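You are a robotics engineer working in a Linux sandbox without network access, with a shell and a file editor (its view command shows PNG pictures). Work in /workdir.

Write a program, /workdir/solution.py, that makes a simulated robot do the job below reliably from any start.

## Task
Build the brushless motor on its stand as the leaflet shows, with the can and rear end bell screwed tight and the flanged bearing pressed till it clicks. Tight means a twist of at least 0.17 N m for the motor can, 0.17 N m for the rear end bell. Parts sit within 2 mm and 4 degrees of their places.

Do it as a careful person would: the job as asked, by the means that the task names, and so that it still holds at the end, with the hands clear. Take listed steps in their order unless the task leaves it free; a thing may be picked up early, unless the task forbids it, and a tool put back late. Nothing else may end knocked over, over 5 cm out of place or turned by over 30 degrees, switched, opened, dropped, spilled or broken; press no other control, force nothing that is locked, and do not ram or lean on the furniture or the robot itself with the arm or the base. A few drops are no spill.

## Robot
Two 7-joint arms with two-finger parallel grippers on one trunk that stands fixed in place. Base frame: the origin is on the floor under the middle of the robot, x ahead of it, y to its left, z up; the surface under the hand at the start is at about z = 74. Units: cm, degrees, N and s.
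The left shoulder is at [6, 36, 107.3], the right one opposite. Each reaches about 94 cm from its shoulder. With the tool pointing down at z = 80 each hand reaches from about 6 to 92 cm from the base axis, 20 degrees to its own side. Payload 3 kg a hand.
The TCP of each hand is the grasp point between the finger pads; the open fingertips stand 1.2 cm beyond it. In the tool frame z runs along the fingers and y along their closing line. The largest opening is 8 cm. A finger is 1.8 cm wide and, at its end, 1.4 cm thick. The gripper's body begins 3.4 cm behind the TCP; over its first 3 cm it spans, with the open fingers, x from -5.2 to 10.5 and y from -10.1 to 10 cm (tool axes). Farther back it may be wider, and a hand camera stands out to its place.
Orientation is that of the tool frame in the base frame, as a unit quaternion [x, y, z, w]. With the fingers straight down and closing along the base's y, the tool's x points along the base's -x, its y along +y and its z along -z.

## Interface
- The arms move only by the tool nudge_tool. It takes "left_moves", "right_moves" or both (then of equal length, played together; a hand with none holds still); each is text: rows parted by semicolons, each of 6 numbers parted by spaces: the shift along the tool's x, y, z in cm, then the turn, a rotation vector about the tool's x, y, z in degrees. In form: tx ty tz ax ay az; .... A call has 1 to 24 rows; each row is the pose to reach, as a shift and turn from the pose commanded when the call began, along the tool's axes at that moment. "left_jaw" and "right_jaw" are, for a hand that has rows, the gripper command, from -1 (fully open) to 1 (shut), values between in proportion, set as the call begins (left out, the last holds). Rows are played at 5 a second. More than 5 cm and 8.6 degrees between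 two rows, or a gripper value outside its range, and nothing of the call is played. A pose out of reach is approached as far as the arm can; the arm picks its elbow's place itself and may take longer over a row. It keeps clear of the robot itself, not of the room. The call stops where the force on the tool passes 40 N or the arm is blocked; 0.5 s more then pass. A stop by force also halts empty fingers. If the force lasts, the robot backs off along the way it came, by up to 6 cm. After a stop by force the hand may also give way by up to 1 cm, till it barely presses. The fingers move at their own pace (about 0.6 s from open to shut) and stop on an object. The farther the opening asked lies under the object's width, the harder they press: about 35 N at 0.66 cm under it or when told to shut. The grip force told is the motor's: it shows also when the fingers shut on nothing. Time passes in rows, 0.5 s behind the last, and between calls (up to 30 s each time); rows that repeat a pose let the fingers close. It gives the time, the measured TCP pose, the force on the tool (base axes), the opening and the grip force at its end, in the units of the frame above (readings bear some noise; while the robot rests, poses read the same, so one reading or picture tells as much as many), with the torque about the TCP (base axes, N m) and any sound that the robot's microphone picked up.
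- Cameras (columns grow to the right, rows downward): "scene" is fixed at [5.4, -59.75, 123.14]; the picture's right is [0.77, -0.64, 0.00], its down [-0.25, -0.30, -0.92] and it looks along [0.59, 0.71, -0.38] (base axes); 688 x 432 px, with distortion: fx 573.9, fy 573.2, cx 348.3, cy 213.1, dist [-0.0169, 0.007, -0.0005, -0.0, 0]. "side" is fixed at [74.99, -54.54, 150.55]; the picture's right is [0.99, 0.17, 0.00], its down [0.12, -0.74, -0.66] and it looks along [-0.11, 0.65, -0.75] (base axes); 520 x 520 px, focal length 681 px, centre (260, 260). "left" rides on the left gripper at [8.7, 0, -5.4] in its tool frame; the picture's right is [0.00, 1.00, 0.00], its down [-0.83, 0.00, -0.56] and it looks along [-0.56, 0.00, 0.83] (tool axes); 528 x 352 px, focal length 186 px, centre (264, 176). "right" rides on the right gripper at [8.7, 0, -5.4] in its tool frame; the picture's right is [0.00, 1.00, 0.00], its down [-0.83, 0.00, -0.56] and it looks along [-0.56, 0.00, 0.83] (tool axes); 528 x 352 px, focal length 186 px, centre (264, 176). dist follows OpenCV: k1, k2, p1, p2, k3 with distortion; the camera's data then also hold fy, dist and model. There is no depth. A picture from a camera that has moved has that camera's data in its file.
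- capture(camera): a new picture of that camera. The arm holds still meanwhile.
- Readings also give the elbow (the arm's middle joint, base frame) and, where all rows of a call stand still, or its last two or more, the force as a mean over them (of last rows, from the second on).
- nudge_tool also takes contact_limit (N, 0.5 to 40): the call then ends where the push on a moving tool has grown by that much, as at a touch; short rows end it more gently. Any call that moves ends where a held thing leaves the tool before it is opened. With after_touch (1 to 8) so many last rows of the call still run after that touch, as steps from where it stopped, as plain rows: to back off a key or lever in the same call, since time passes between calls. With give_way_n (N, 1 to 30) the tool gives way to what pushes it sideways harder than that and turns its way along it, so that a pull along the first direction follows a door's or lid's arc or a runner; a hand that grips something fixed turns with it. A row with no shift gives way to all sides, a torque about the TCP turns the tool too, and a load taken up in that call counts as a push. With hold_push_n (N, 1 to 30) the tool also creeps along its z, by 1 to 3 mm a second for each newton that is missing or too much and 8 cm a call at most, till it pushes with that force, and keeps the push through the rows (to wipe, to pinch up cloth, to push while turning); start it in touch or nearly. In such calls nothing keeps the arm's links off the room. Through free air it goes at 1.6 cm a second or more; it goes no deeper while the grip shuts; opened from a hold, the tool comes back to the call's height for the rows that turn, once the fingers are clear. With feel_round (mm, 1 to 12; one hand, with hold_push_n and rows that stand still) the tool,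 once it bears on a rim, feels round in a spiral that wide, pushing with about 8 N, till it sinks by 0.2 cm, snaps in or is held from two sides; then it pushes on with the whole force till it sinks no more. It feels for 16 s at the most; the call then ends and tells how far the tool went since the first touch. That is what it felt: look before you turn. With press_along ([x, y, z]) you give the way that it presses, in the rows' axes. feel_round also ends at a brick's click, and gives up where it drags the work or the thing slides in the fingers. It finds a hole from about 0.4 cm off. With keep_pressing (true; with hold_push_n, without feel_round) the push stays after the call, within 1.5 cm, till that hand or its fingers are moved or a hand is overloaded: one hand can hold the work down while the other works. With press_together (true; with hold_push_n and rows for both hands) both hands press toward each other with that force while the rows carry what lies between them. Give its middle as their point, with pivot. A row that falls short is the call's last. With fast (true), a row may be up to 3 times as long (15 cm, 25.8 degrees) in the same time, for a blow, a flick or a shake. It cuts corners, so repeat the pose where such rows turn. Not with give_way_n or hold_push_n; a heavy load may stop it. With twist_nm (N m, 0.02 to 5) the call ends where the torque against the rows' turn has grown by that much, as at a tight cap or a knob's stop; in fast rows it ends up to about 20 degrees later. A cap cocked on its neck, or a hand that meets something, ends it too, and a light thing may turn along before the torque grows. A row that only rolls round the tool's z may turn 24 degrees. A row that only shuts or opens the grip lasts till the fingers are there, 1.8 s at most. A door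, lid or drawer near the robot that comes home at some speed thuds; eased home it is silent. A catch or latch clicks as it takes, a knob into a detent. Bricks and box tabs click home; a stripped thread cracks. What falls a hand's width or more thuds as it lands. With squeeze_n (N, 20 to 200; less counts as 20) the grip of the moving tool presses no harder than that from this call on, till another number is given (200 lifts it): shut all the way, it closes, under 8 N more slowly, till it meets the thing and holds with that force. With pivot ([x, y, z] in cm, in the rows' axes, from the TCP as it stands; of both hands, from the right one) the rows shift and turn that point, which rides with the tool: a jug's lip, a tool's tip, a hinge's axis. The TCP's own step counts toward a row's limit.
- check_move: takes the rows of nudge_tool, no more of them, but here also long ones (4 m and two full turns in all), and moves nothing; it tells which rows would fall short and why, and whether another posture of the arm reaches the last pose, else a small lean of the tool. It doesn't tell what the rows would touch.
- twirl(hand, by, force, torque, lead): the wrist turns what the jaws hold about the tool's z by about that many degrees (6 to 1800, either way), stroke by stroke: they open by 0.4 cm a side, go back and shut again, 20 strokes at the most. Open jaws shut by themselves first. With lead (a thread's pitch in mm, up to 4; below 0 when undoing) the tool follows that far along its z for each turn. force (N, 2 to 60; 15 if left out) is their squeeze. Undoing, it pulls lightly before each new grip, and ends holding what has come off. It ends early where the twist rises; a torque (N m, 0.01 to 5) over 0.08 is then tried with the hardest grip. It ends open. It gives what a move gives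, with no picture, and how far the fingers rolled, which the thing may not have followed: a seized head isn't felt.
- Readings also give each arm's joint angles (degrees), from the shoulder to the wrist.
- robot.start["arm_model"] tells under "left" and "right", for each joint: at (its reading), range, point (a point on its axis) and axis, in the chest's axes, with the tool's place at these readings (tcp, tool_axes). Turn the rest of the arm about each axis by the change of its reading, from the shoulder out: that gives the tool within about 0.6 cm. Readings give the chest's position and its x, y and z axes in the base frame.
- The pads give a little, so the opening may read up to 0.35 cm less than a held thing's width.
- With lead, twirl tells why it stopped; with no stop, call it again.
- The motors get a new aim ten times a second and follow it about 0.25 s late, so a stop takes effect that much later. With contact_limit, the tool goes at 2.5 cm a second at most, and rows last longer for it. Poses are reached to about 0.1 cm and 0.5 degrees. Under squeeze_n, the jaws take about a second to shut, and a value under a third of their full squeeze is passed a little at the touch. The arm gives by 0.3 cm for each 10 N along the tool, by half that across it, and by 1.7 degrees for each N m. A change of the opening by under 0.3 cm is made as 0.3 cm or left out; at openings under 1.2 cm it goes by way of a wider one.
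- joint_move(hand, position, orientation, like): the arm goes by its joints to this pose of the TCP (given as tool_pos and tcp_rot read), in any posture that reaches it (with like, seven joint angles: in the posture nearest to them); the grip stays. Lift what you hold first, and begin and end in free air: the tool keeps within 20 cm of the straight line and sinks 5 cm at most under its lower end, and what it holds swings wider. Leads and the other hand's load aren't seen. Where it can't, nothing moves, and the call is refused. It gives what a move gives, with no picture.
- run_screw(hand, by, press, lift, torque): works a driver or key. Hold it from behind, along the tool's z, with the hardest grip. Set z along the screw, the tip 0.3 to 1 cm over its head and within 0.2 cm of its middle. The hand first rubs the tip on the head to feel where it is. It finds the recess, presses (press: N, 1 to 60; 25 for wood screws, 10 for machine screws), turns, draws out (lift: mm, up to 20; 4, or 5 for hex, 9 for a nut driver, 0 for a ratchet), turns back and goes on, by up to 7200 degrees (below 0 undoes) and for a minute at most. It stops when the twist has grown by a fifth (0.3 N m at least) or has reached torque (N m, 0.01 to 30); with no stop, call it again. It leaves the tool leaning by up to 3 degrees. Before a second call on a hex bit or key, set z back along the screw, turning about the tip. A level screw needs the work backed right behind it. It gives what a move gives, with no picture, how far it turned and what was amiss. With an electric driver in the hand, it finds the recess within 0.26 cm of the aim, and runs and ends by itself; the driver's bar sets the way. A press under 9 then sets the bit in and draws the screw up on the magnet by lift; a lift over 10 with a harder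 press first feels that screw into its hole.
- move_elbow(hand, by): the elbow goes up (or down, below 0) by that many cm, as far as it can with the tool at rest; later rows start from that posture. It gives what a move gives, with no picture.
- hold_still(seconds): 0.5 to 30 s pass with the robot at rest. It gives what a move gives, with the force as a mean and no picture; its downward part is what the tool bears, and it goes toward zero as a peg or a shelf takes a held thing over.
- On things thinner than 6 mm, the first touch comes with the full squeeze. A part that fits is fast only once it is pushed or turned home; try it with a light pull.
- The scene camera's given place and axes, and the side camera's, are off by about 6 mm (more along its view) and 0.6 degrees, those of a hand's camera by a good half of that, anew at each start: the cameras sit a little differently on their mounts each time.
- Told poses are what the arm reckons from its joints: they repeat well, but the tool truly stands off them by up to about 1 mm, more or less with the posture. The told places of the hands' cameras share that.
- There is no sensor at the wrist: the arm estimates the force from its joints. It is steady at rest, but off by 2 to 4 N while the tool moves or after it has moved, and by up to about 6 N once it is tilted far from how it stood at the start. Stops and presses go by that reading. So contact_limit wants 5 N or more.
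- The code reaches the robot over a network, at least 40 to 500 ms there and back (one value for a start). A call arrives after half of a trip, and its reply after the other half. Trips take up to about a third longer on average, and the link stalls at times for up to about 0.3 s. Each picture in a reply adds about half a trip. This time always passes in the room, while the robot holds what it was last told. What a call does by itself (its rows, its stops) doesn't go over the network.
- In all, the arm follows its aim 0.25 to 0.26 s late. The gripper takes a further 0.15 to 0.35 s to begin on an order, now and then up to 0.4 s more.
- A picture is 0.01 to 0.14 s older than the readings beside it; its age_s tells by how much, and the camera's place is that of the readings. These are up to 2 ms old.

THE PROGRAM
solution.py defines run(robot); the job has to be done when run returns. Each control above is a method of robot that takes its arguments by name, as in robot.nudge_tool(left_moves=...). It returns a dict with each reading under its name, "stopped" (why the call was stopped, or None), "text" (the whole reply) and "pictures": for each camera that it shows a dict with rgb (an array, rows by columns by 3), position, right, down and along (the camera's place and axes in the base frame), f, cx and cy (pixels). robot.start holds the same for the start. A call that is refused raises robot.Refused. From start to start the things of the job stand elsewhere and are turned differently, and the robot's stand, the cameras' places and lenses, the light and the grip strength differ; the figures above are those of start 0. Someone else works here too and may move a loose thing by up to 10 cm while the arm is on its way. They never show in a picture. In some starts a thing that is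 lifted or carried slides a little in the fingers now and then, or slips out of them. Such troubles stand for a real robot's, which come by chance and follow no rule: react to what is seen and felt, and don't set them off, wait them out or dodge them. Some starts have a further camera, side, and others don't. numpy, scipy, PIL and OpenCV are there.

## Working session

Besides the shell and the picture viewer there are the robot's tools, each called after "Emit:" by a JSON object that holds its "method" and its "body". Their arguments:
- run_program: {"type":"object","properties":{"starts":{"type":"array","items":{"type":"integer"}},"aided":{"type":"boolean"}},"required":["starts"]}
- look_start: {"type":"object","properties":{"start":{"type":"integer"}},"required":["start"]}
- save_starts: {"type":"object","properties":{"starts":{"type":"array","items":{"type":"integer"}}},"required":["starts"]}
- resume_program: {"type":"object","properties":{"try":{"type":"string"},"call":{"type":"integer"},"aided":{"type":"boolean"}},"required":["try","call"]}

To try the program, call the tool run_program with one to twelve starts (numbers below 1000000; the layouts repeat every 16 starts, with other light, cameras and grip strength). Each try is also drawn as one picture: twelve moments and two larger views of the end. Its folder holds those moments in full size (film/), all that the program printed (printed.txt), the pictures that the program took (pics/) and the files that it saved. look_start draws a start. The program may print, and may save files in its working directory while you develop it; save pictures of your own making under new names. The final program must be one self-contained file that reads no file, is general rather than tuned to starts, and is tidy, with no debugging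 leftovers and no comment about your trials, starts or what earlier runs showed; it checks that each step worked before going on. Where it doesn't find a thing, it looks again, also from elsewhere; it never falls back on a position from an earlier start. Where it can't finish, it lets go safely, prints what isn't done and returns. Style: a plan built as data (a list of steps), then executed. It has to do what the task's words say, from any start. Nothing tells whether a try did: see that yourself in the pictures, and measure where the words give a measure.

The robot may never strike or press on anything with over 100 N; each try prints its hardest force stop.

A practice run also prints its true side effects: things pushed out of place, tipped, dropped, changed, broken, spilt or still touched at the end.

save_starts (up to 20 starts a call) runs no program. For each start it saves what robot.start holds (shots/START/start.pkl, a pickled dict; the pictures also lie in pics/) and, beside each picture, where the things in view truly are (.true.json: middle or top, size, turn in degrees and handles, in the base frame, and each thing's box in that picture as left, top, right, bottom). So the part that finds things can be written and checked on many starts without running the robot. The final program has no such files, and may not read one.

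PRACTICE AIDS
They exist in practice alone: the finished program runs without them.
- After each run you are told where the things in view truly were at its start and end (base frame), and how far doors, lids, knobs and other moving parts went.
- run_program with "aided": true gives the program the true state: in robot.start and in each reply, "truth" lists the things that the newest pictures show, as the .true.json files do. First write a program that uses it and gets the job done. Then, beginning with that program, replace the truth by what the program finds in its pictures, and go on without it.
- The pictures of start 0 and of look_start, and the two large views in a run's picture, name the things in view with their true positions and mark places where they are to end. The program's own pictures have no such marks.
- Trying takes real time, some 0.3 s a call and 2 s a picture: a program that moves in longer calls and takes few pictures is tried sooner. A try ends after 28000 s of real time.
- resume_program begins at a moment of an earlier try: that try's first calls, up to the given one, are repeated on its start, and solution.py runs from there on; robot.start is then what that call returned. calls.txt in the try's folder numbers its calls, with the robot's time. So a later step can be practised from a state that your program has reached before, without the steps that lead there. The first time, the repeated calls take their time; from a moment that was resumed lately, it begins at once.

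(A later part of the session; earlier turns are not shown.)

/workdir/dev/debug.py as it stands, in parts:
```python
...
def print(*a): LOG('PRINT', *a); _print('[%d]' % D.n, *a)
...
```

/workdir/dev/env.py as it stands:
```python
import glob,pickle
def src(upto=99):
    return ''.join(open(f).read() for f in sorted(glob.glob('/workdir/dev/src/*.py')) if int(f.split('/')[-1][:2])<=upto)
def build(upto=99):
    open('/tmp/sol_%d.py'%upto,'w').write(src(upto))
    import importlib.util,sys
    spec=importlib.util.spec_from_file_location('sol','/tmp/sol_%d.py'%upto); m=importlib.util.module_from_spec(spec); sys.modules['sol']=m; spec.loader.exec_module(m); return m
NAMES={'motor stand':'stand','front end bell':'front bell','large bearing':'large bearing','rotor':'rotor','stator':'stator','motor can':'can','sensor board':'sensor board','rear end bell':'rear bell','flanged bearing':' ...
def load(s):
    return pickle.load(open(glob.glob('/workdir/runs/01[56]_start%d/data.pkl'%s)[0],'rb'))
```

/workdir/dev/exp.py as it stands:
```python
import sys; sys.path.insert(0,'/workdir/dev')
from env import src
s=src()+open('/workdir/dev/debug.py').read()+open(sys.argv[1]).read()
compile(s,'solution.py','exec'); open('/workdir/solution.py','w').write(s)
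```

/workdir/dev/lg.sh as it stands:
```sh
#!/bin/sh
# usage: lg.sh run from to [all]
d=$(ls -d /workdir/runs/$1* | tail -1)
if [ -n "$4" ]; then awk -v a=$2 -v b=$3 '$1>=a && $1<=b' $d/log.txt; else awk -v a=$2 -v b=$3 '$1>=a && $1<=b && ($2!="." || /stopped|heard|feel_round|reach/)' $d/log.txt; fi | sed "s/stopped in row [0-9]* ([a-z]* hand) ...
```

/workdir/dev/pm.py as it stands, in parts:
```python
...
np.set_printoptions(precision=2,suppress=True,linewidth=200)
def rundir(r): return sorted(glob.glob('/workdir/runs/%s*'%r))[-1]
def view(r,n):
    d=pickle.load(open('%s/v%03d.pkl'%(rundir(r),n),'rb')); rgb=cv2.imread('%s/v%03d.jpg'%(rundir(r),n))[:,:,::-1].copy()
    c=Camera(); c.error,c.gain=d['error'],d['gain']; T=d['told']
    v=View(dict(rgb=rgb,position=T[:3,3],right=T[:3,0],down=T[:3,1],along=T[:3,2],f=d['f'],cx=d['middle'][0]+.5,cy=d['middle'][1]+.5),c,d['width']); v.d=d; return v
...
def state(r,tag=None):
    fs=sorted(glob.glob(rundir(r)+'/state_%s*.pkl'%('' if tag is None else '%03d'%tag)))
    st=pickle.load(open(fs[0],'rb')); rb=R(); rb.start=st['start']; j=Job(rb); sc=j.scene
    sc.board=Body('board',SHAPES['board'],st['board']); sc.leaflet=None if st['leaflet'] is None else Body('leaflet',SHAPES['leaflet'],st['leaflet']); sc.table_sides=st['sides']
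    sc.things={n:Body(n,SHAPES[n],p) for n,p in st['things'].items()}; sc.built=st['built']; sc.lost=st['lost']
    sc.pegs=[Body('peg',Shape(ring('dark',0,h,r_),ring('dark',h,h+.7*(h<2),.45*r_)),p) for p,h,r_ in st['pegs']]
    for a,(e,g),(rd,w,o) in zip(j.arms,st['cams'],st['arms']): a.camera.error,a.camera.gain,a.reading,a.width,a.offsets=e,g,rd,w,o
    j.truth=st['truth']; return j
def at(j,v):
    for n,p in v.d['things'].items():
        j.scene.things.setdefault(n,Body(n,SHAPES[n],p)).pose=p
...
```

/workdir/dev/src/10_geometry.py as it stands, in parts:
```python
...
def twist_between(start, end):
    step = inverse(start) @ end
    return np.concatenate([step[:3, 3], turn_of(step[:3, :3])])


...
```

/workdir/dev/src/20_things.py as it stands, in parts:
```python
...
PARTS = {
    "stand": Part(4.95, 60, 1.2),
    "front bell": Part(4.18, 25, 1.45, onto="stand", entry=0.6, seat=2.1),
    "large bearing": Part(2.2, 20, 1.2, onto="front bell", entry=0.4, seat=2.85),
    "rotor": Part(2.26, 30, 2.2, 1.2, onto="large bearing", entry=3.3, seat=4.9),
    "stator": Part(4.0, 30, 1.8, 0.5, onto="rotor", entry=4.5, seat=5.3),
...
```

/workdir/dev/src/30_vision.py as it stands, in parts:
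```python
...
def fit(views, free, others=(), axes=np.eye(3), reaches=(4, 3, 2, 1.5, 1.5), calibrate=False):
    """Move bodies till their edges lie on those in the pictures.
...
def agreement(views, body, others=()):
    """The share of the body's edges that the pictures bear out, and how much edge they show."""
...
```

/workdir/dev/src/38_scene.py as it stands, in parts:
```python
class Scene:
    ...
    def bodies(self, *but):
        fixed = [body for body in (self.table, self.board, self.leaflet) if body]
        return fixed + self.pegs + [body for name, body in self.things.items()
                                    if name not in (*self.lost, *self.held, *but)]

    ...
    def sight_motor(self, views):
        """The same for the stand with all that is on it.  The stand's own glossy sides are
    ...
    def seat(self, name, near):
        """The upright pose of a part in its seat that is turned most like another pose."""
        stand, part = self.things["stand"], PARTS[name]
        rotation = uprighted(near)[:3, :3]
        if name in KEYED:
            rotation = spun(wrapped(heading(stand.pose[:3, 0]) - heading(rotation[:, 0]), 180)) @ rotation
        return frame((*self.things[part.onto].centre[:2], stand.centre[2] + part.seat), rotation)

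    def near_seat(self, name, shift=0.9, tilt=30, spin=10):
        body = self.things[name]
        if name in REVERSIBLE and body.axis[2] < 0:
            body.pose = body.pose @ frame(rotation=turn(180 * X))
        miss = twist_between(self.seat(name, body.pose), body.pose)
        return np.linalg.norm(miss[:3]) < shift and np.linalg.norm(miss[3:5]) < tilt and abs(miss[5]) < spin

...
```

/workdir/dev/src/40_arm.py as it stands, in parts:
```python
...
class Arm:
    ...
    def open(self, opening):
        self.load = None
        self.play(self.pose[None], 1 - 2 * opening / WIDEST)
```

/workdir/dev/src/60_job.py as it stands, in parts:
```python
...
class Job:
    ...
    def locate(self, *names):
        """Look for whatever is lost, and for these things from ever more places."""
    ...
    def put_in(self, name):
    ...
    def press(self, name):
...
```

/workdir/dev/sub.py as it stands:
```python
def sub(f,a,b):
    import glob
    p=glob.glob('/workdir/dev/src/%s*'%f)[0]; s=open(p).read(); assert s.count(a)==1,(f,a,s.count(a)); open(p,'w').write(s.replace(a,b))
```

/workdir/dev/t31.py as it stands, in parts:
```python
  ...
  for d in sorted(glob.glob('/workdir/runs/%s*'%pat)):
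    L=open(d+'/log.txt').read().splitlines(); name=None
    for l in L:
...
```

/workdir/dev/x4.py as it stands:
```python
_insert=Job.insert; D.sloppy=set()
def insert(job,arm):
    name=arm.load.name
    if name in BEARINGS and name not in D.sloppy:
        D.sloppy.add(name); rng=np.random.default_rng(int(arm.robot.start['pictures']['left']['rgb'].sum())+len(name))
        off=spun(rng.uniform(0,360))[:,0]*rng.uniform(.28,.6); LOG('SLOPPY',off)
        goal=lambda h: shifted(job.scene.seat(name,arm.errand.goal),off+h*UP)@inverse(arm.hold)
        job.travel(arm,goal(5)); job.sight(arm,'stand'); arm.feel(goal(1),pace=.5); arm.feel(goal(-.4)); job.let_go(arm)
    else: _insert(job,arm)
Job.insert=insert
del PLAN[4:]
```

```bash
cd /workdir/dev; cat > t32.py <<'EOF'
"""how well the seat check tells cocked parts"""
from pm import *
import re,collections
A=collections.defaultdict(list); ORDER=list(PARTS)
for pat in sys.argv[1:]:
  for d in sorted(glob.glob('/workdir/runs/%s*'%pat)):
    r=d.split('/')[-1]
    for l in open(d+'/log.txt').read().splitlines():
        m=re.match(r'(\d+) SEATED (True|False) (large bearing|flanged bearing|sensor board) .*true tilt (\d+)',l)
        if not m: continue
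        j=state(r); v=view(r,int(m[1])); at(j,v); sc=j.scene; n=m[3]; sc.built=ORDER[:ORDER.index(n)]; sc.lost=set(); sc.stand_level=76.72
        b=sc.things[n]; b.pose=sc.seat(n,b.pose); sc.sight_motor([v]); seat=sc.seat(n,b.pose); o=[]
        for doubt in ([.1,.1,.1,2,2,2],[.15,.15,.15,6,6,2]):
            b.pose=seat; fit([v],[([b],doubt)],sc.bodies(),reaches=(4,3,2,1.5)); t=twist_between(seat,b.pose)
            o+=[np.linalg.norm(t[:3]),np.linalg.norm(t[3:5]),agreement([v],b,sc.bodies())[0]]
        b.pose=seat; o.append(agreement([v],b,sc.bodies())[0])
        A[n,int(m[4])>3].append(o)
        if int(m[4])>3 or m[2]=='False': print(r,m[1],n,m[2],m[4],np.array(o))
for k,a in A.items():
    if not k[1]: a=np.array(a); print(k,len(a),'\n  med',np.median(a,0),'\n  max',a.max(0),'\n  min',a.min(0))
EOF
python t32.py 028 029 031 034 035 036
```

```text
028_start13 241 sensor board False 6 [0.1  5.6  0.64 0.13 6.97 0.64 0.39]
029_start18 220 sensor board False 6 [0.11 4.19 0.55 0.1  5.48 0.55 0.39]
029_start19 230 sensor board True 6 [0.04 0.89 0.4  0.04 3.41 0.41 0.38]
029_start23 88 large bearing False 11 [ 0.18  1.99  0.39  0.09 12.62  0.48  0.29]
035_start11 289 sensor board False 0 [ 0.11  3.75  0.52  0.09 10.83  0.56  0.53]
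035_start7 80 large bearing False 14 [ 0.11  6.02  0.45  0.07 12.74  0.64  0.34]
035_start9 90 large bearing False 14 [ 0.07  4.76  0.55  0.06 10.01  0.65  0.39]
036_start0 67 large bearing False 18 [ 0.1   5.48  0.5   0.19 17.53  0.81  0.34]
036_start0 72 large bearing False 18 [ 0.32  2.62  0.69  0.37 11.26  0.78  0.16]
036_start12 58 large bearing False 18 [ 0.37  4.01  0.72  0.41 10.39  0.74  0.15]
036_start12 62 large bearing False 18 [ 0.22  4.48  0.49  0.3  17.18  0.82  0.17]
036_start14 70 large bearing False 18 [0.29 1.84 0.66 0.33 7.45 0.68 0.15]
036_start14 76 large bearing False 18 [ 0.27  2.81  0.62  0.34 13.9   0.72  0.17]
036_start9 71 large bearing False 18 [ 0.16  4.47  0.5   0.28 16.21  0.76  0.23]
036_start9 76 large bearing False 18 [ 0.36  3.55  0.72  0.4  10.84  0.81  0.17]
('large bearing', False) 34 
  med [0.07 1.84 0.75 0.09 3.03 0.75 0.73] 
  max [0.1  2.64 0.97 0.15 5.71 0.9  0.82] 
  min [0.03 0.48 0.65 0.03 0.81 0.65 0.59]
('sensor board', False) 25 
  med [0.1  0.81 0.66 0.12 1.12 0.66 0.58] 
  max [ 0.15  3.75  0.83  0.22 10.83  0.85  0.76] 
  min [0.05 0.25 0.45 0.06 0.17 0.45 0.45]
('flanged bearing', False) 23 
  med [0.06 1.73 0.5  0.1  6.44 0.55 0.47] 
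  max [ 0.08  2.42  0.75  0.14 12.81  0.74  0.74] 
  min [0.02 0.84 0.35 0.03 2.46 0.39 0.41]
```

```bash
cd /workdir/dev; sed -i 's/b.pose=seat; o.append(agreement(\[v\],b,sc.bodies())\[0\])/b.pose=seat; o.append(agreement([v],b,sc.bodies())[0]); o+=[o[2]-o[6],o[5]-o[6]]/; s/\[.15,.15,.15,6,6,2\]/[.15,.15,.15,4,4,2]/; s/(large bearing|flanged bearing|sensor board)/(.*?) est/' t32.py; sed -i 's/est \.\*true/est.*true/' t32.py; python t32.py 028 029 031 034 035 036
```

```text
028_start13 241 sensor board False 6 [0.1  5.6  0.64 0.13 6.81 0.64 0.39 0.24 0.25]
029_start18 220 sensor board False 6 [0.11 4.19 0.55 0.11 5.25 0.55 0.39 0.16 0.16]
029_start19 230 sensor board True 6 [0.04 0.89 0.4  0.04 2.66 0.43 0.38 0.02 0.04]
029_start22 156 stator True 180 [0.1  1.31 0.72 0.12 1.41 0.73 0.43 0.3  0.3 ]
029_start23 88 large bearing False 11 [ 0.18  1.99  0.39  0.1  11.44  0.48  0.29  0.09  0.19]
035_start11 289 sensor board False 0 [ 0.11  3.75  0.52  0.12  7.78  0.51  0.53 -0.01 -0.03]
035_start7 80 large bearing False 14 [ 0.11  6.02  0.45  0.09 11.14  0.62  0.34  0.11  0.28]
035_start9 90 large bearing False 14 [0.07 4.76 0.55 0.07 8.61 0.61 0.39 0.16 0.22]
036_start0 67 large bearing False 18 [ 0.1   5.48  0.5   0.21 16.06  0.82  0.34  0.16  0.48]
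036_start0 72 large bearing False 18 [0.32 2.62 0.69 0.35 7.9  0.73 0.16 0.53 0.57]
036_start12 58 large bearing False 18 [0.37 4.01 0.72 0.4  8.74 0.73 0.15 0.57 0.58]
036_start12 62 large bearing False 18 [ 0.22  4.48  0.49  0.3  15.54  0.78  0.17  0.32  0.61]
036_start14 70 large bearing False 18 [0.29 1.84 0.66 0.32 5.17 0.65 0.15 0.51 0.51]
036_start14 76 large bearing False 18 [ 0.27  2.81  0.62  0.32 10.56  0.72  0.17  0.45  0.55]
036_start9 71 large bearing False 18 [ 0.16  4.47  0.5   0.24 11.69  0.65  0.23  0.28  0.43]
036_start9 76 large bearing False 18 [0.36 3.55 0.72 0.39 8.46 0.79 0.17 0.56 0.63]
('front bell', False) 36 
  med [0.11 0.49 0.76 0.15 0.65 0.78 0.66 0.1  0.11] 
  max [0.26 3.31 0.93 0.36 5.36 0.93 0.89 0.38 0.38] 
  min [ 0.05  0.01  0.57  0.05  0.11  0.58  0.23 -0.02 -0.01]
('large bearing', False) 34 
  med [0.07 1.84 0.75 0.1  2.69 0.75 0.73 0.03 0.02] 
  max [0.1  2.64 0.97 0.15 4.74 0.94 0.82 0.19 0.16] 
  min [ 0.03  0.48  0.65  0.04  0.71  0.65  0.59 -0.04 -0.05]
('rotor', False) 28 
  med [0.07 0.46 0.8  0.08 0.55 0.81 0.67 0.12 0.12] 
  max [0.12 1.21 0.91 0.15 1.93 0.91 0.88 0.35 0.35] 
  min [0.02 0.08 0.74 0.03 0.04 0.74 0.42 0.03 0.02]
('stator', False) 27 
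  med [0.09 1.46 0.76 0.13 1.6  0.77 0.59 0.19 0.18] 
  max [0.15 2.29 0.81 0.21 2.4  0.8  0.71 0.41 0.42] 
  min [0.04 0.41 0.67 0.04 0.84 0.68 0.35 0.04 0.05]
('can', False) 25 
  med [0.1  0.4  0.83 0.11 0.43 0.83 0.59 0.19 0.19] 
  max [0.14 1.03 0.94 0.18 1.09 0.94 0.86 0.41 0.41] 
  min [0.02 0.06 0.64 0.02 0.05 0.64 0.39 0.   0.01]
('sensor board', False) 25 
  med [0.1  0.81 0.66 0.12 1.04 0.67 0.58 0.05 0.05] 
  max [0.15 3.75 0.83 0.2  7.78 0.85 0.76 0.22 0.26] 
  min [ 0.05  0.25  0.45  0.06  0.18  0.44  0.45 -0.03 -0.03]
('rear bell', False) 25 
  med [0.06 1.08 0.97 0.07 1.53 0.98 0.88 0.09 0.09] 
  max [0.17 2.05 1.   0.19 2.8  1.   0.99 0.63 0.63] 
  min [ 0.02  0.2   0.88  0.02  0.78  0.9   0.37 -0.02 -0.02]
('flanged bearing', False) 23 
  med [0.06 1.73 0.5  0.11 4.41 0.49 0.47 0.   0.01] 
  max [0.08 2.42 0.75 0.16 7.51 0.73 0.74 0.11 0.07] 
  min [ 0.02  0.84  0.35  0.03  2.08  0.39  0.41 -0.06 -0.07]
```

```bash
cd /workdir/dev; cat > p.py <<'EOF'
from sub import sub
sub('38','''        fit(views, [([body], [0.1, 0.1, 0.1, 2, 2, 2])], self.bodies(), reaches=(4, 3, 2, 1.5))
''','''        shift, tilt = (0.15, 4) if name == "large bearing" else (0.1, 2)
        fit(views, [([body], [shift] * 3 + [tilt, tilt, 2])], self.bodies(), reaches=(4, 3, 2, 1.5))
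''')
sub('38','''self.near_seat(name, 0.25, 4, 6):''','''self.near_seat(name, 0.25, tilt + 2.2, 6):''')
sub('60','''    def press(self, name):
        self.locate("stand")
''','''    def press(self, name):
        if name not in self.scene.built:
            self.put_in(name)
        self.locate("stand")
''')
sub('60','''        if not clicked:
            raise''','''        if not clicked:
            self.scene.built.remove(name)
            raise''')
EOF
python p.py; sed -i 's/^del PLAN\[4:\]//' x4.py; sed -i 's/if name in BEARINGS and/if name in ("flanged bearing","sensor board") and/' x4.py; python exp.py x4.py
```

```text
(no output)
```

Emit:
{"method": "run_program", "body": {"starts": [1,9,12,13,14,15], "aided": true}}

```text
start 1: the program ran to its end; ended at 980 s after 504 calls; force stops 0; side effects: none; picture: runs/037_start1/film.png
truly, at the start (base frame, cm): motor stand middle [58.1, 0.6, 76.7], turned 95.0 degrees; front end bell middle [48.9, 14.2, 75.6], turned 177.0 degrees; large bearing middle [54.9, 10.7, 75.7], turned -89.0 degrees; rotor middle [45.5, 3.1, 79.8], turned -89.0 degrees; stator middle [39.0, -12.6, 77.2], turned 52.0 degrees; sensor board middle [55.5, -23.3, 75.9], turned -89.0 degrees; motor can middle [60.4, -15.4, 77.3], turned -1.0 degrees; rear end bell middle [38.7, -21.2, 75.7], turned -127.0 degrees; flanged bearing middle [46.0, -23.4, 75.7], turned -89.0 degrees; blue parts board middle [47.7, -6.4, 75.6], turned -89.0 degrees; motor leaflet middle [79.5, -11.4, 87.3], turned -91.0 degrees
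truly, at the end (base frame, cm): motor stand middle [58.1, 0.6, 76.7], turned 95.0 degrees; front end bell middle [58.1, 0.5, 78.8], turned 92.0 degrees; large bearing middle [58.1, 0.5, 79.5], turned -98.0 degrees; rotor middle [58.1, 0.5, 81.6], turned -92.0 degrees; sensor board middle [58.1, 0.6, 85.5], turned -82.0 degrees; motor can middle [58.1, 0.5, 82.1], turned 99.0 degrees; rear end bell middle [58.1, 0.5, 85.5], turned 170.0 degrees; flanged bearing middle [58.1, 0.5, 86.5], turned -160.0 degrees
[229] Trouble: the sensor board does not sit right
[250] Trouble: the stand is not where it was
[272] Trouble: the stand is not where it was
[314] Trouble: the stand is nowhere in sight
[473] Trouble: the flanged bearing has not clicked
[504] The motor is built.

start 9: the program ran to its end; ended at 874 s after 460 calls; force stops 0; side effects: none; picture: runs/037_start9/film.png
truly, at the start (base frame, cm): motor stand middle [46.7, -5.8, 76.7], turned 72.0 degrees; front end bell middle [74.2, 11.8, 75.6], turned -27.0 degrees; large bearing middle [69.0, 20.4, 75.7], turned -98.0 degrees; rotor middle [58.5, 14.4, 79.8], turned -98.0 degrees; stator middle [66.0, 12.6, 77.2], turned 78.0 degrees; sensor board middle [64.1, -13.2, 75.9], turned -98.0 degrees; motor can middle [73.7, 1.2, 77.1], turned -30.0 degrees; rear end bell middle [51.9, 9.3, 75.7], turned -4.0 degrees; flanged bearing middle [54.7, -11.8, 75.7], turned -98.0 degrees; blue parts board middle [59.1, 4.7, 75.6], turned -98.0 degrees; motor leaflet middle [89.5, 2.5, 87.3], turned -89.0 degrees
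truly, at the end (base frame, cm): motor stand middle [46.8, -5.8, 76.7], turned 71.0 degrees; front end bell middle [46.8, -5.8, 78.8], turned -111.0 degrees; large bearing middle [46.8, -5.7, 79.5], turned -101.0 degrees; rotor middle [46.8, -5.7, 81.6], turned -100.0 degrees; stator middle [46.8, -5.8, 82.0], turned 74.0 degrees; sensor board middle [46.8, -5.7, 85.5], turned -101.0 degrees; motor can middle [46.8, -5.8, 82.1], turned 129.0 degrees; rear end bell middle [46.8, -5.8, 85.5], turned 3.0 degrees; flanged bearing middle [46.8, -5.8, 86.5], turned -99.0 degrees
[159] Trouble: the can slipped out of the fingers
[267] Trouble: the sensor board does not sit right
[407] Trouble: the flanged bearing has not clicked
[427] Trouble: the flanged bearing has not clicked
[460] The motor is built.

start 12: the program ran to its end; ended at 746 s after 439 calls; force stops 0; side effects: none; picture: runs/037_start12/film.png
truly, at the start (base frame, cm): motor stand middle [78.8, 11.6, 76.7], turned 4.0 degrees; front end bell middle [57.6, 10.4, 75.6], turned -142.0 degrees; large bearing middle [74.9, 21.9, 75.7], turned -95.0 degrees; rotor middle [64.8, 15.2, 79.8], turned -95.0 degrees; stator middle [58.6, 22.1, 77.2], turned -121.0 degrees; sensor board middle [72.1, -11.9, 75.9], turned -95.0 degrees; motor can middle [61.3, 2.6, 77.3], turned 71.0 degrees; rear end bell middle [55.9, -5.4, 75.7], turned -78.0 degrees; flanged bearing middle [62.6, -11.2, 75.7], turned -95.0 degrees; blue parts board middle [66.0, 5.6, 75.6], turned -95.0 degrees; motor leaflet middle [96.3, 3.0, 87.3], turned -87.0 degrees
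truly, at the end (base frame, cm): motor stand middle [78.9, 11.4, 76.7], turned 2.0 degrees; front end bell middle [79.0, 11.4, 78.8], turned 180.0 degrees; large bearing middle [79.0, 11.4, 79.5], turned -99.0 degrees; rotor middle [79.0, 11.4, 81.6], turned -100.0 degrees; stator middle [79.0, 11.4, 82.0], turned -128.0 degrees; sensor board middle [79.0, 11.4, 85.5], turned -100.0 degrees; motor can middle [79.0, 11.4, 82.1], turned 137.0 degrees; rear end bell middle [79.0, 11.4, 85.5], turned -79.0 degrees; flanged bearing middle [79.0, 11.4, 86.5], turned -96.0 degrees
[224] Trouble: the sensor board does not sit right
[333] Trouble: the flanged bearing does not sit right
[358] Trouble: the flanged bearing has not clicked
[383] Trouble: the flanged bearing has not clicked
[408] Trouble: the flanged bearing has not clicked
[439] The motor is built.

start 13: the program ran to its end; ended at 857 s after 397 calls; force stops 0; side effects: none; picture: runs/037_start13/film.png
truly, at the start (base frame, cm): motor stand middle [58.3, 31.4, 76.7], turned -139.0 degrees; front end bell middle [54.1, 18.0, 75.6], turned -61.0 degrees; large bearing middle [70.0, 32.7, 75.7], turned -80.0 degrees; rotor middle [62.0, 23.6, 79.8], turned -80.0 degrees; stator middle [72.4, 25.0, 77.2], turned -11.0 degrees; sensor board middle [76.1, -0.8, 75.9], turned -80.0 degrees; motor can middle [80.6, 10.2, 77.3], turned 60.0 degrees; rear end bell middle [58.3, 1.9, 75.7], turned 97.0 degrees; flanged bearing middle [66.7, -2.5, 75.7], turned -80.0 degrees; blue parts board middle [65.7, 14.6, 75.6], turned -80.0 degrees
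truly, at the end (base frame, cm): motor stand middle [58.3, 31.2, 76.7], turned -140.0 degrees; front end bell middle [58.2, 31.2, 78.8], turned -143.0 degrees; large bearing middle [58.2, 31.2, 79.5], turned -81.0 degrees; rotor middle [58.2, 31.2, 81.6], turned -84.0 degrees; stator middle [58.2, 31.3, 82.0], turned -10.0 degrees; sensor board middle [58.2, 31.2, 85.5], turned -74.0 degrees; motor can middle [58.2, 31.2, 82.1], turned -134.0 degrees; rear end bell middle [58.2, 31.2, 85.5], turned 103.0 degrees; flanged bearing middle [58.2, 31.2, 86.5], turned -83.0 degrees
[201] Trouble: the fingers did not close on the sensor board
[223] Trouble: the sensor board does not sit right
[338] Trouble: the flanged bearing does not sit right
[397] The motor is built.

start 14: the program ran to its end; ended at 827 s after 397 calls; force stops 0; side effects: none; picture: runs/037_start14/film.png
truly, at the start (base frame, cm): motor stand middle [52.8, 16.0, 76.7], turned -173.0 degrees; front end bell middle [53.1, -5.3, 75.6], turned -102.0 degrees; large bearing middle [70.1, 16.1, 75.7], turned -89.0 degrees; rotor middle [60.8, 8.4, 79.8], turned -89.0 degrees; stator middle [75.0, 8.5, 77.2], turned 90.0 degrees; sensor board middle [70.9, -17.9, 75.9], turned -89.0 degrees; motor can middle [52.8, 3.4, 77.3], turned 136.0 degrees; rear end bell middle [78.7, -14.1, 75.4], turned -39.0 degrees; flanged bearing middle [61.4, -18.1, 75.7], turned -89.0 degrees; blue parts board middle [63.0, -1.1, 75.6], turned -89.0 degrees; motor leaflet middle [96.3, -5.4, 87.3], turned -92.0 degrees
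truly, at the end (base frame, cm): motor stand middle [52.9, 16.1, 76.7], turned -174.0 degrees; front end bell middle [53.0, 16.1, 78.8], turned -176.0 degrees; large bearing middle [53.0, 16.1, 79.5], turned -96.0 degrees; rotor middle [53.0, 16.1, 81.6], turned -97.0 degrees; stator middle [53.0, 16.1, 82.0], turned 92.0 degrees; sensor board middle [53.0, 16.2, 85.5], turned -90.0 degrees; motor can middle [53.0, 16.1, 82.1], turned -158.0 degrees; rear end bell middle [53.0, 16.1, 85.5], turned -73.0 degrees; flanged bearing middle [53.0, 16.1, 86.5], turned -94.0 degrees
[67] Trouble: the large bearing does not sit right
[397] The motor is built.

start 15: the program ran to its end; ended at 835 s after 393 calls; force stops 0; side effects: none; picture: runs/037_start15/film.png
truly, at the start (base frame, cm): motor stand middle [59.4, -1.7, 76.7], turned 54.0 degrees; front end bell middle [75.5, 11.2, 75.6], turned -73.0 degrees; large bearing middle [69.9, 14.4, 75.7], turned -91.0 degrees; rotor middle [60.3, 7.0, 79.8], turned -91.0 degrees; stator middle [60.4, 14.5, 77.2], turned -91.0 degrees; sensor board middle [69.5, -19.6, 75.9], turned -91.0 degrees; motor can middle [71.1, 0.1, 77.3], turned 140.0 degrees; rear end bell middle [52.4, 13.5, 75.7], turned 9.0 degrees; flanged bearing middle [60.0, -19.5, 75.7], turned -91.0 degrees; blue parts board middle [62.2, -2.5, 75.6], turned -91.0 degrees
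truly, at the end (base frame, cm): motor stand middle [59.3, -1.8, 76.7], turned 54.0 degrees; front end bell middle [59.3, -1.8, 78.8], turned -129.0 degrees; large bearing middle [59.3, -1.8, 79.5], turned -93.0 degrees; rotor middle [59.3, -1.8, 81.6], turned -95.0 degrees; stator middle [59.3, -1.8, 82.0], turned -88.0 degrees; sensor board middle [59.3, -1.8, 85.5], turned -87.0 degrees; motor can middle [59.3, -1.8, 82.1], turned 15.0 degrees; rear end bell middle [59.3, -1.8, 85.5], turned 10.0 degrees; flanged bearing middle [59.3, -1.8, 86.5], turned -89.0 degrees
[215] Trouble: the sensor board does not sit right
[241] Trouble: the rear bell is not where it was
[351] Trouble: the flanged bearing does not sit right
[393] The motor is built.
```

```bash
cd /workdir/dev; W=190 sh lg.sh 037_start1/ 215 330 2>/dev/null| head -50; W=190 sh lg.sh 037_start1 215 330 | head -5; ls -d ../runs/037_start1*
```

```text
215 motor True can est [59.28 -1.8 82.07] tilt 0.0 ERR [-0.02 -0. -0.03] tt 0 [0.81/90, 0.54/16, 0.00/0, 0.76/40, 0.00/0, 0.73/107]
215 SEATED False sensor board est [59.21 -2.05 85.55] tilt 4.0 ERR [ 0.01 -0.05 -0.05] tt 6 [0.72/375] [59.2, -2.0, 85.6]
215 PRINT Trouble: the sensor board does not sit right
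215 ===== recover cpu 78
215 ===== put_in sensor board cpu 78
../runs/037_start1
../runs/037_start12
../runs/037_start13
../runs/037_start14
../runs/037_start15
```

```bash
cd /workdir/dev; W=170 sh lg.sh 037_start14 48 90; W=170 sh lg.sh 037_start13 188 202 all; grep -h LEFT ../runs/037_start*/log.txt | cut -d' ' -f3- | sort | awk '{n=$NF; $NF=""; a[$0]=a[$0]" "n} END{for(k in a) print k,a[k]}'
```

```text
50 motor True stand est [52.9 15.92 76.71] tilt 0.0 ERR [ 0.1 -0.08 0.01] tt 0 [0.06/120]
50 SEATED True front bell est [52.9 15.92 78.81] tilt 0.0 ERR [ 0.1 -0.08 0.01] tt 0 [0.55/257] [52.8, 16.0, 78.8]
50 ===== put_in large bearing cpu 40
50 PICK large bearing left pitch 0 lean 0 to [52.9 15.92 80.06] True
52 sight True large bearing est [70.18 16.02 75.74] tilt 0.0 ERR [ 0.08 -0.08 0.04] tt 0 [0.74/250]
54 sight True large bearing est [70.17 16.01 75.73] tilt 0.0 ERR [ 0.07 -0.09 0.03] tt 0 [0.63/284]
56 sight True large bearing est [70.16 16.01 75.71] tilt 0.0 ERR [ 0.06 -0.09 0.01] tt 0 [0.44/325]
60 motor True front bell est [52.93 15.9 78.94] tilt 0.0 ERR [ 0.13 -0.1 0.14] tt 0 [0.03/116, 0.77/244]
60 load large bearing est [52.88 15.88 84.03] tilt 0.7 ERR [-0.02 -0.02 -0.07] tt 4 hold [ 0.02 -0.01 1.18] [0.43/306]
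62 motor True front bell est [52.96 15.9 78.95] tilt 0.0 ERR [ 0.16 -0.1 0.15] tt 0 [0.03/104, 0.87/175]
62 load large bearing est [52.89 15.91 81.1 ] tilt 1.6 ERR [-0.01 -0.09 0. ] tt 4 hold [ 0.02 -0.01 1.13] [0.48/304]
64 . l rows 5 {cl: 6} [52.9, 15.97, 80.84] f [-1.2, -0.3, 1.6] mz 0.05 w 2.08  TOUCH; 
64 LEFT large bearing 0.03
67 motor True front bell est [53. 15.86 78.9 ] tilt 0.0 ERR [ 0.1 -0.14 0.1 ] tt 0 [0.07/117, 0.81/257]
67 SEATED False large bearing est [52.95 15.87 79.63] tilt 8.6 ERR [ 0.05 -0.03 -0.07] tt 10 [0.68/236] [52.9, 15.9, 79.7]
67 PRINT Trouble: the large bearing does not sit right
67 ===== recover cpu 46
69 ===== put_in large bearing cpu 46
75 motor True front bell est [52.77 15.9 78.83] tilt 0.0 ERR [-0.13 -0.1 0.03] tt 0 [0.76/117, 0.78/256]
75 SEATED False large bearing est [52.83 15.96 79.59] tilt 8.0 ERR [-0.07 0.06 -0.11] tt 10 [0.84/239] [52.9, 15.9, 79.7]
86 motor True front bell est [52.74 15.92 78.84] tilt 0.0 ERR [-0.16 -0.08 0.04] tt 0 [0.52/119, 0.83/264]
86 SEATED True large bearing est [52.74 15.92 79.59] tilt 0.0 ERR [-0.06 -0.08 0.09] tt 0 [0.84/257] [52.8, 16.0, 79.5]
86 ===== put_in rotor cpu 46
86 PICK rotor right pitch 0 lean 0 to [52.74 15.92 82.14] True
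88 sight True rotor est [60.74 8.32 79.8 ] tilt 0.0 ERR [-0.06 -0.08 0. ] tt 0 [0.98/124]
90 sight True rotor est [60.74 8.32 79.8 ] tilt 0.0 ERR [-0.06 -0.08 -0. ] tt 0 [0.87/134]
188 . l rows 1 {left_jaw: -0.7} [58.21, 31.21, 84.09] f [-0.7, -1.2, -0.7] mz -0.05 w 6.83  
189 . l rows 4 {} [58.17, 31.22, 90.04] f [-0.2, 0.0, -1.2] mz -0.01 w 6.83  
189 ===== put_in sensor board cpu 69
189 PICK sensor board left pitch 0 lean 0 to [58.09 31.29 85.99] True
190 . l rows 20 {left_jaw: -0.45} [76.14, -0.75, 83.31] f [1.0, -0.9, -2.2] mz -0.03 w 5.84  
191 sight True sensor board est [75.9 -0.74 75.92] tilt 0.0 ERR [-0.2 0.06 0.02] tt 0 [0.61/336]
192 . l rows 7 {cl: 8} [76.03, -0.79, 80.22] f [-0.2, -1.5, -1.0] mz 0.0 w 5.84  
193 sight True sensor board est [75.89 -0.74 75.89] tilt 0.0 ERR [-0.21 0.06 -0.01] tt 0 [0.84/331]
194 . l rows 6 {cl: 8} [75.88, -0.85, 77.38] f [0.6, -0.1, 0.4] mz -0.03 w 5.84  
195 sight True sensor board est [75.91 -0.74 75.86] tilt 0.0 ERR [-0.19 0.06 -0.04] tt 0 [0.81/308]
196 . l rows 2 {} [76.03, -0.81, 77.17] f [-0.9, -1.0, -0.5] mz -0.01 w 5.84  
197 . l rows 2 {} [75.9, -0.84, 77.3] f [0.0, 0.0, -1.9] mz 0.01 w 5.84  
198 . l rows 2 {} [76.02, -0.81, 77.22] f [0.0, -0.8, 0.1] mz -0.02 w 5.84  
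199 . l rows 2 {cl: 6} [76.04, -0.81, 76.96] f [0.4, -0.4, -1.1] mz -0.03 w 5.84  
200 . l rows 1 {squeeze_n: 20, left_jaw: 1} [76.05, -0.8, 77.01] f [-0.3, -0.4, 2.1] mz -0.09 w 2.18  
201 . l rows 1 {left_jaw: -0.45} [76.05, -0.82, 76.91] f [-0.3, -0.9, -0.6] mz -0.09 w 5.78  
201 PRINT Trouble: the fingers did not close on the sensor board
201 ===== recover cpu 71
202 . l rows 1 {left_jaw: -0.75} [76.06, -0.82, 76.93] f [-0.3, -0.7, -0.6] mz -0.09 w 7.0  
sensor board   -0.06 0.03 0.06 0.11 0.15 0.15 0.18 0.19 0.27 0.29
can   -0.01 0.01 0.04 0.06 0.07 0.14
stator   -0.00 -0.00 -0.01 -0.04 -0.07 -0.14
front bell   -0.02 -0.07 -0.09 0.01 0.06 0.16
flanged bearing   0.07 0.17 0.25 0.30 0.30 0.41
rear bell   -0.01 -0.05 0.02 0.04 0.07 0.28
large bearing   0.01 0.03 0.03 0.11 0.12 0.14
rotor   -0.03 -0.04 -0.09 0.00 0.03 0.04
```

```bash
cd /workdir/dev; sed -i 's|^d=.*|d=/workdir/runs/$1; [ -d $d ] \|\| d=$(ls -d /workdir/runs/$1* \| tail -1)|' lg.sh; sed -i "s|^def rundir(r): return |def rundir(r): return '/workdir/runs/'+r if os.path.isdir('/workdir/runs/'+r) else |" pm.py; W=210 sh lg.sh 037_start1 222 345
```

```text
222 SLOPPY [-0.33 0.19 0. ]
224 motor True can est [58.11 0.74 82.1 ] tilt 0.0 ERR [ 0.01 0.14 -0. ] tt 0 [0.23/88, 0.70/18, 0.00/0, 0.66/56, 0.15/9, 0.88/176]
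226 . r rows 6 {cl: 6} [57.92, 0.9, 86.6] f [1.0, -1.4, 0.2] mz -0.01 w 3.9  TOUCH; 
226 LEFT sensor board 0.15
229 motor True can est [58.14 0.72 82.1 ] tilt 0.0 ERR [ 0.04 0.12 -0. ] tt 0 [0.20/88, 0.70/16, 0.00/0, 0.73/43, 0.00/0, 0.82/112]
229 SEATED False sensor board est [57.82 0.97 85.68] tilt 4.9 ERR [0.02 0.07 0.08] tt 6 [0.82/411] [57.8, 0.9, 85.6]
229 PRINT Trouble: the sensor board does not sit right
229 ===== recover cpu 70
229 ===== put_in sensor board cpu 70
234 motor True can est [58.04 0.51 82.08] tilt 0.0 ERR [-0.06 -0.09 -0.02] tt 0 [0.71/95, 0.55/21, 0.00/0, 0.69/35, 0.00/2, 0.60/98]
234 SEATED True sensor board est [58.04 0.51 85.48] tilt 0.0 ERR [ 0.24 -0.39 -0.12] tt 6 [0.32/375] [57.8, 0.9, 85.6]
234 ===== put_in rear bell cpu 71
234 PICK rear bell right pitch 15 lean 15 to [58.04 0.51 86.33] True
237 sight True rear bell est [ 38.79 -21.15 75.69] tilt 0.0 ERR [ 0.09 0.05 -0.01] tt 0 [0.94/162]
239 sight True rear bell est [ 38.78 -21.17 75.72] tilt 0.0 ERR [0.08 0.03 0.02] tt 0 [0.73/161]
241 sight True rear bell est [ 38.76 -21.17 75.74] tilt 0.0 ERR [0.06 0.03 0.04] tt 0 [0.70/161]
248 motor True sensor board est [57.94 1.04 85.49] tilt 0.0 ERR [ 0.14 0.14 -0.11] tt 6 [0.25/85, 0.04/12, 0.00/0, 0.18/15, 0.00/0, 0.28/96, 0.51/248]
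248 load rear bell est [58.1 0.47 91.39] tilt 0.1 ERR [-0.1 0.07 0.09] tt 0 hold [-0.39 0.01 0.84] [0.65/120]
250 motor False sensor board est [57.94 1.04 85.49] tilt 0.0 ERR [ 0.14 0.14 -0.11] tt 6 [0.32/87, 0.01/14, 0.00/0, 0.00/0, 0.00/0, 0.17/86, 0.58/30]
250 LOST stand
250 PRINT Trouble: the stand is not where it was
250 ===== recover cpu 77
251 ===== put_in rear bell cpu 77
267 seek: lost set()
270 motor True sensor board est [57.91 1. 85.52] tilt 0.0 ERR [ 0.11 0.1 -0.08] tt 6 [0.26/85, 0.09/12, 0.00/0, 0.29/11, 0.00/0, 0.24/94, 0.54/223]
270 load rear bell est [57.89 0.65 91.6 ] tilt 0.1 ERR [-0.11 0.15 0.1 ] tt 0 hold [-0.41 0.01 0.8 ] [0.63/121]
272 motor False sensor board est [57.91 1. 85.52] tilt 0.0 ERR [ 0.11 0.1 -0.08] tt 6 [0.33/86, 0.10/15, 0.00/0, 0.00/0, 0.00/0, 0.20/82, 0.70/30]
272 LOST stand
272 PRINT Trouble: the stand is not where it was
272 ===== recover cpu 84
273 ===== put_in rear bell cpu 84
282 seek: lost {large bearing, front bell, stand, stator, rotor, sensor board, can}
297 seek: lost {large bearing, front bell, stand, stator, rotor, sensor board, can}
314 seek: lost {large bearing, front bell, stand, stator, rotor, sensor board, can}
314 PRINT Trouble: the stand is nowhere in sight
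314 ===== recover cpu 95
314 ===== put_in rear bell cpu 95
329 seek: lost set()
331 load rear bell est [ 38.76 -21.21 78.23] tilt 0.6 ERR [-0.04 0.09 0.03] tt 0 hold [-0.42 -0.03 0.81] [0.61/124]
333 . r rows 7 {cl: 6} [38.68, -21.25, 76.67] f [2.3, -2.2, 0.2] mz -0.18 w 4.91  TOUCH; 
336 sight True rear bell est [ 38.86 -21.17 75.69] tilt 0.0 ERR [ 0.06 0.03 -0.01] tt 0 [0.90/156]
336 PICK rear bell right pitch 15 lean 15 to [58.05 0.54 86.36] True
338 sight True rear bell est [ 38.86 -21.18 75.69] tilt 0.0 ERR [ 0.06 0.02 -0.01] tt 0 [0.94/159]
340 sight True rear bell est [ 38.84 -21.18 75.72] tilt 0.0 ERR [0.04 0.02 0.02] tt 0 [0.78/162]
342 sight True rear bell est [ 38.83 -21.18 75.75] tilt 0.0 ERR [0.03 0.02 0.05] tt 0 [0.66/163]
```

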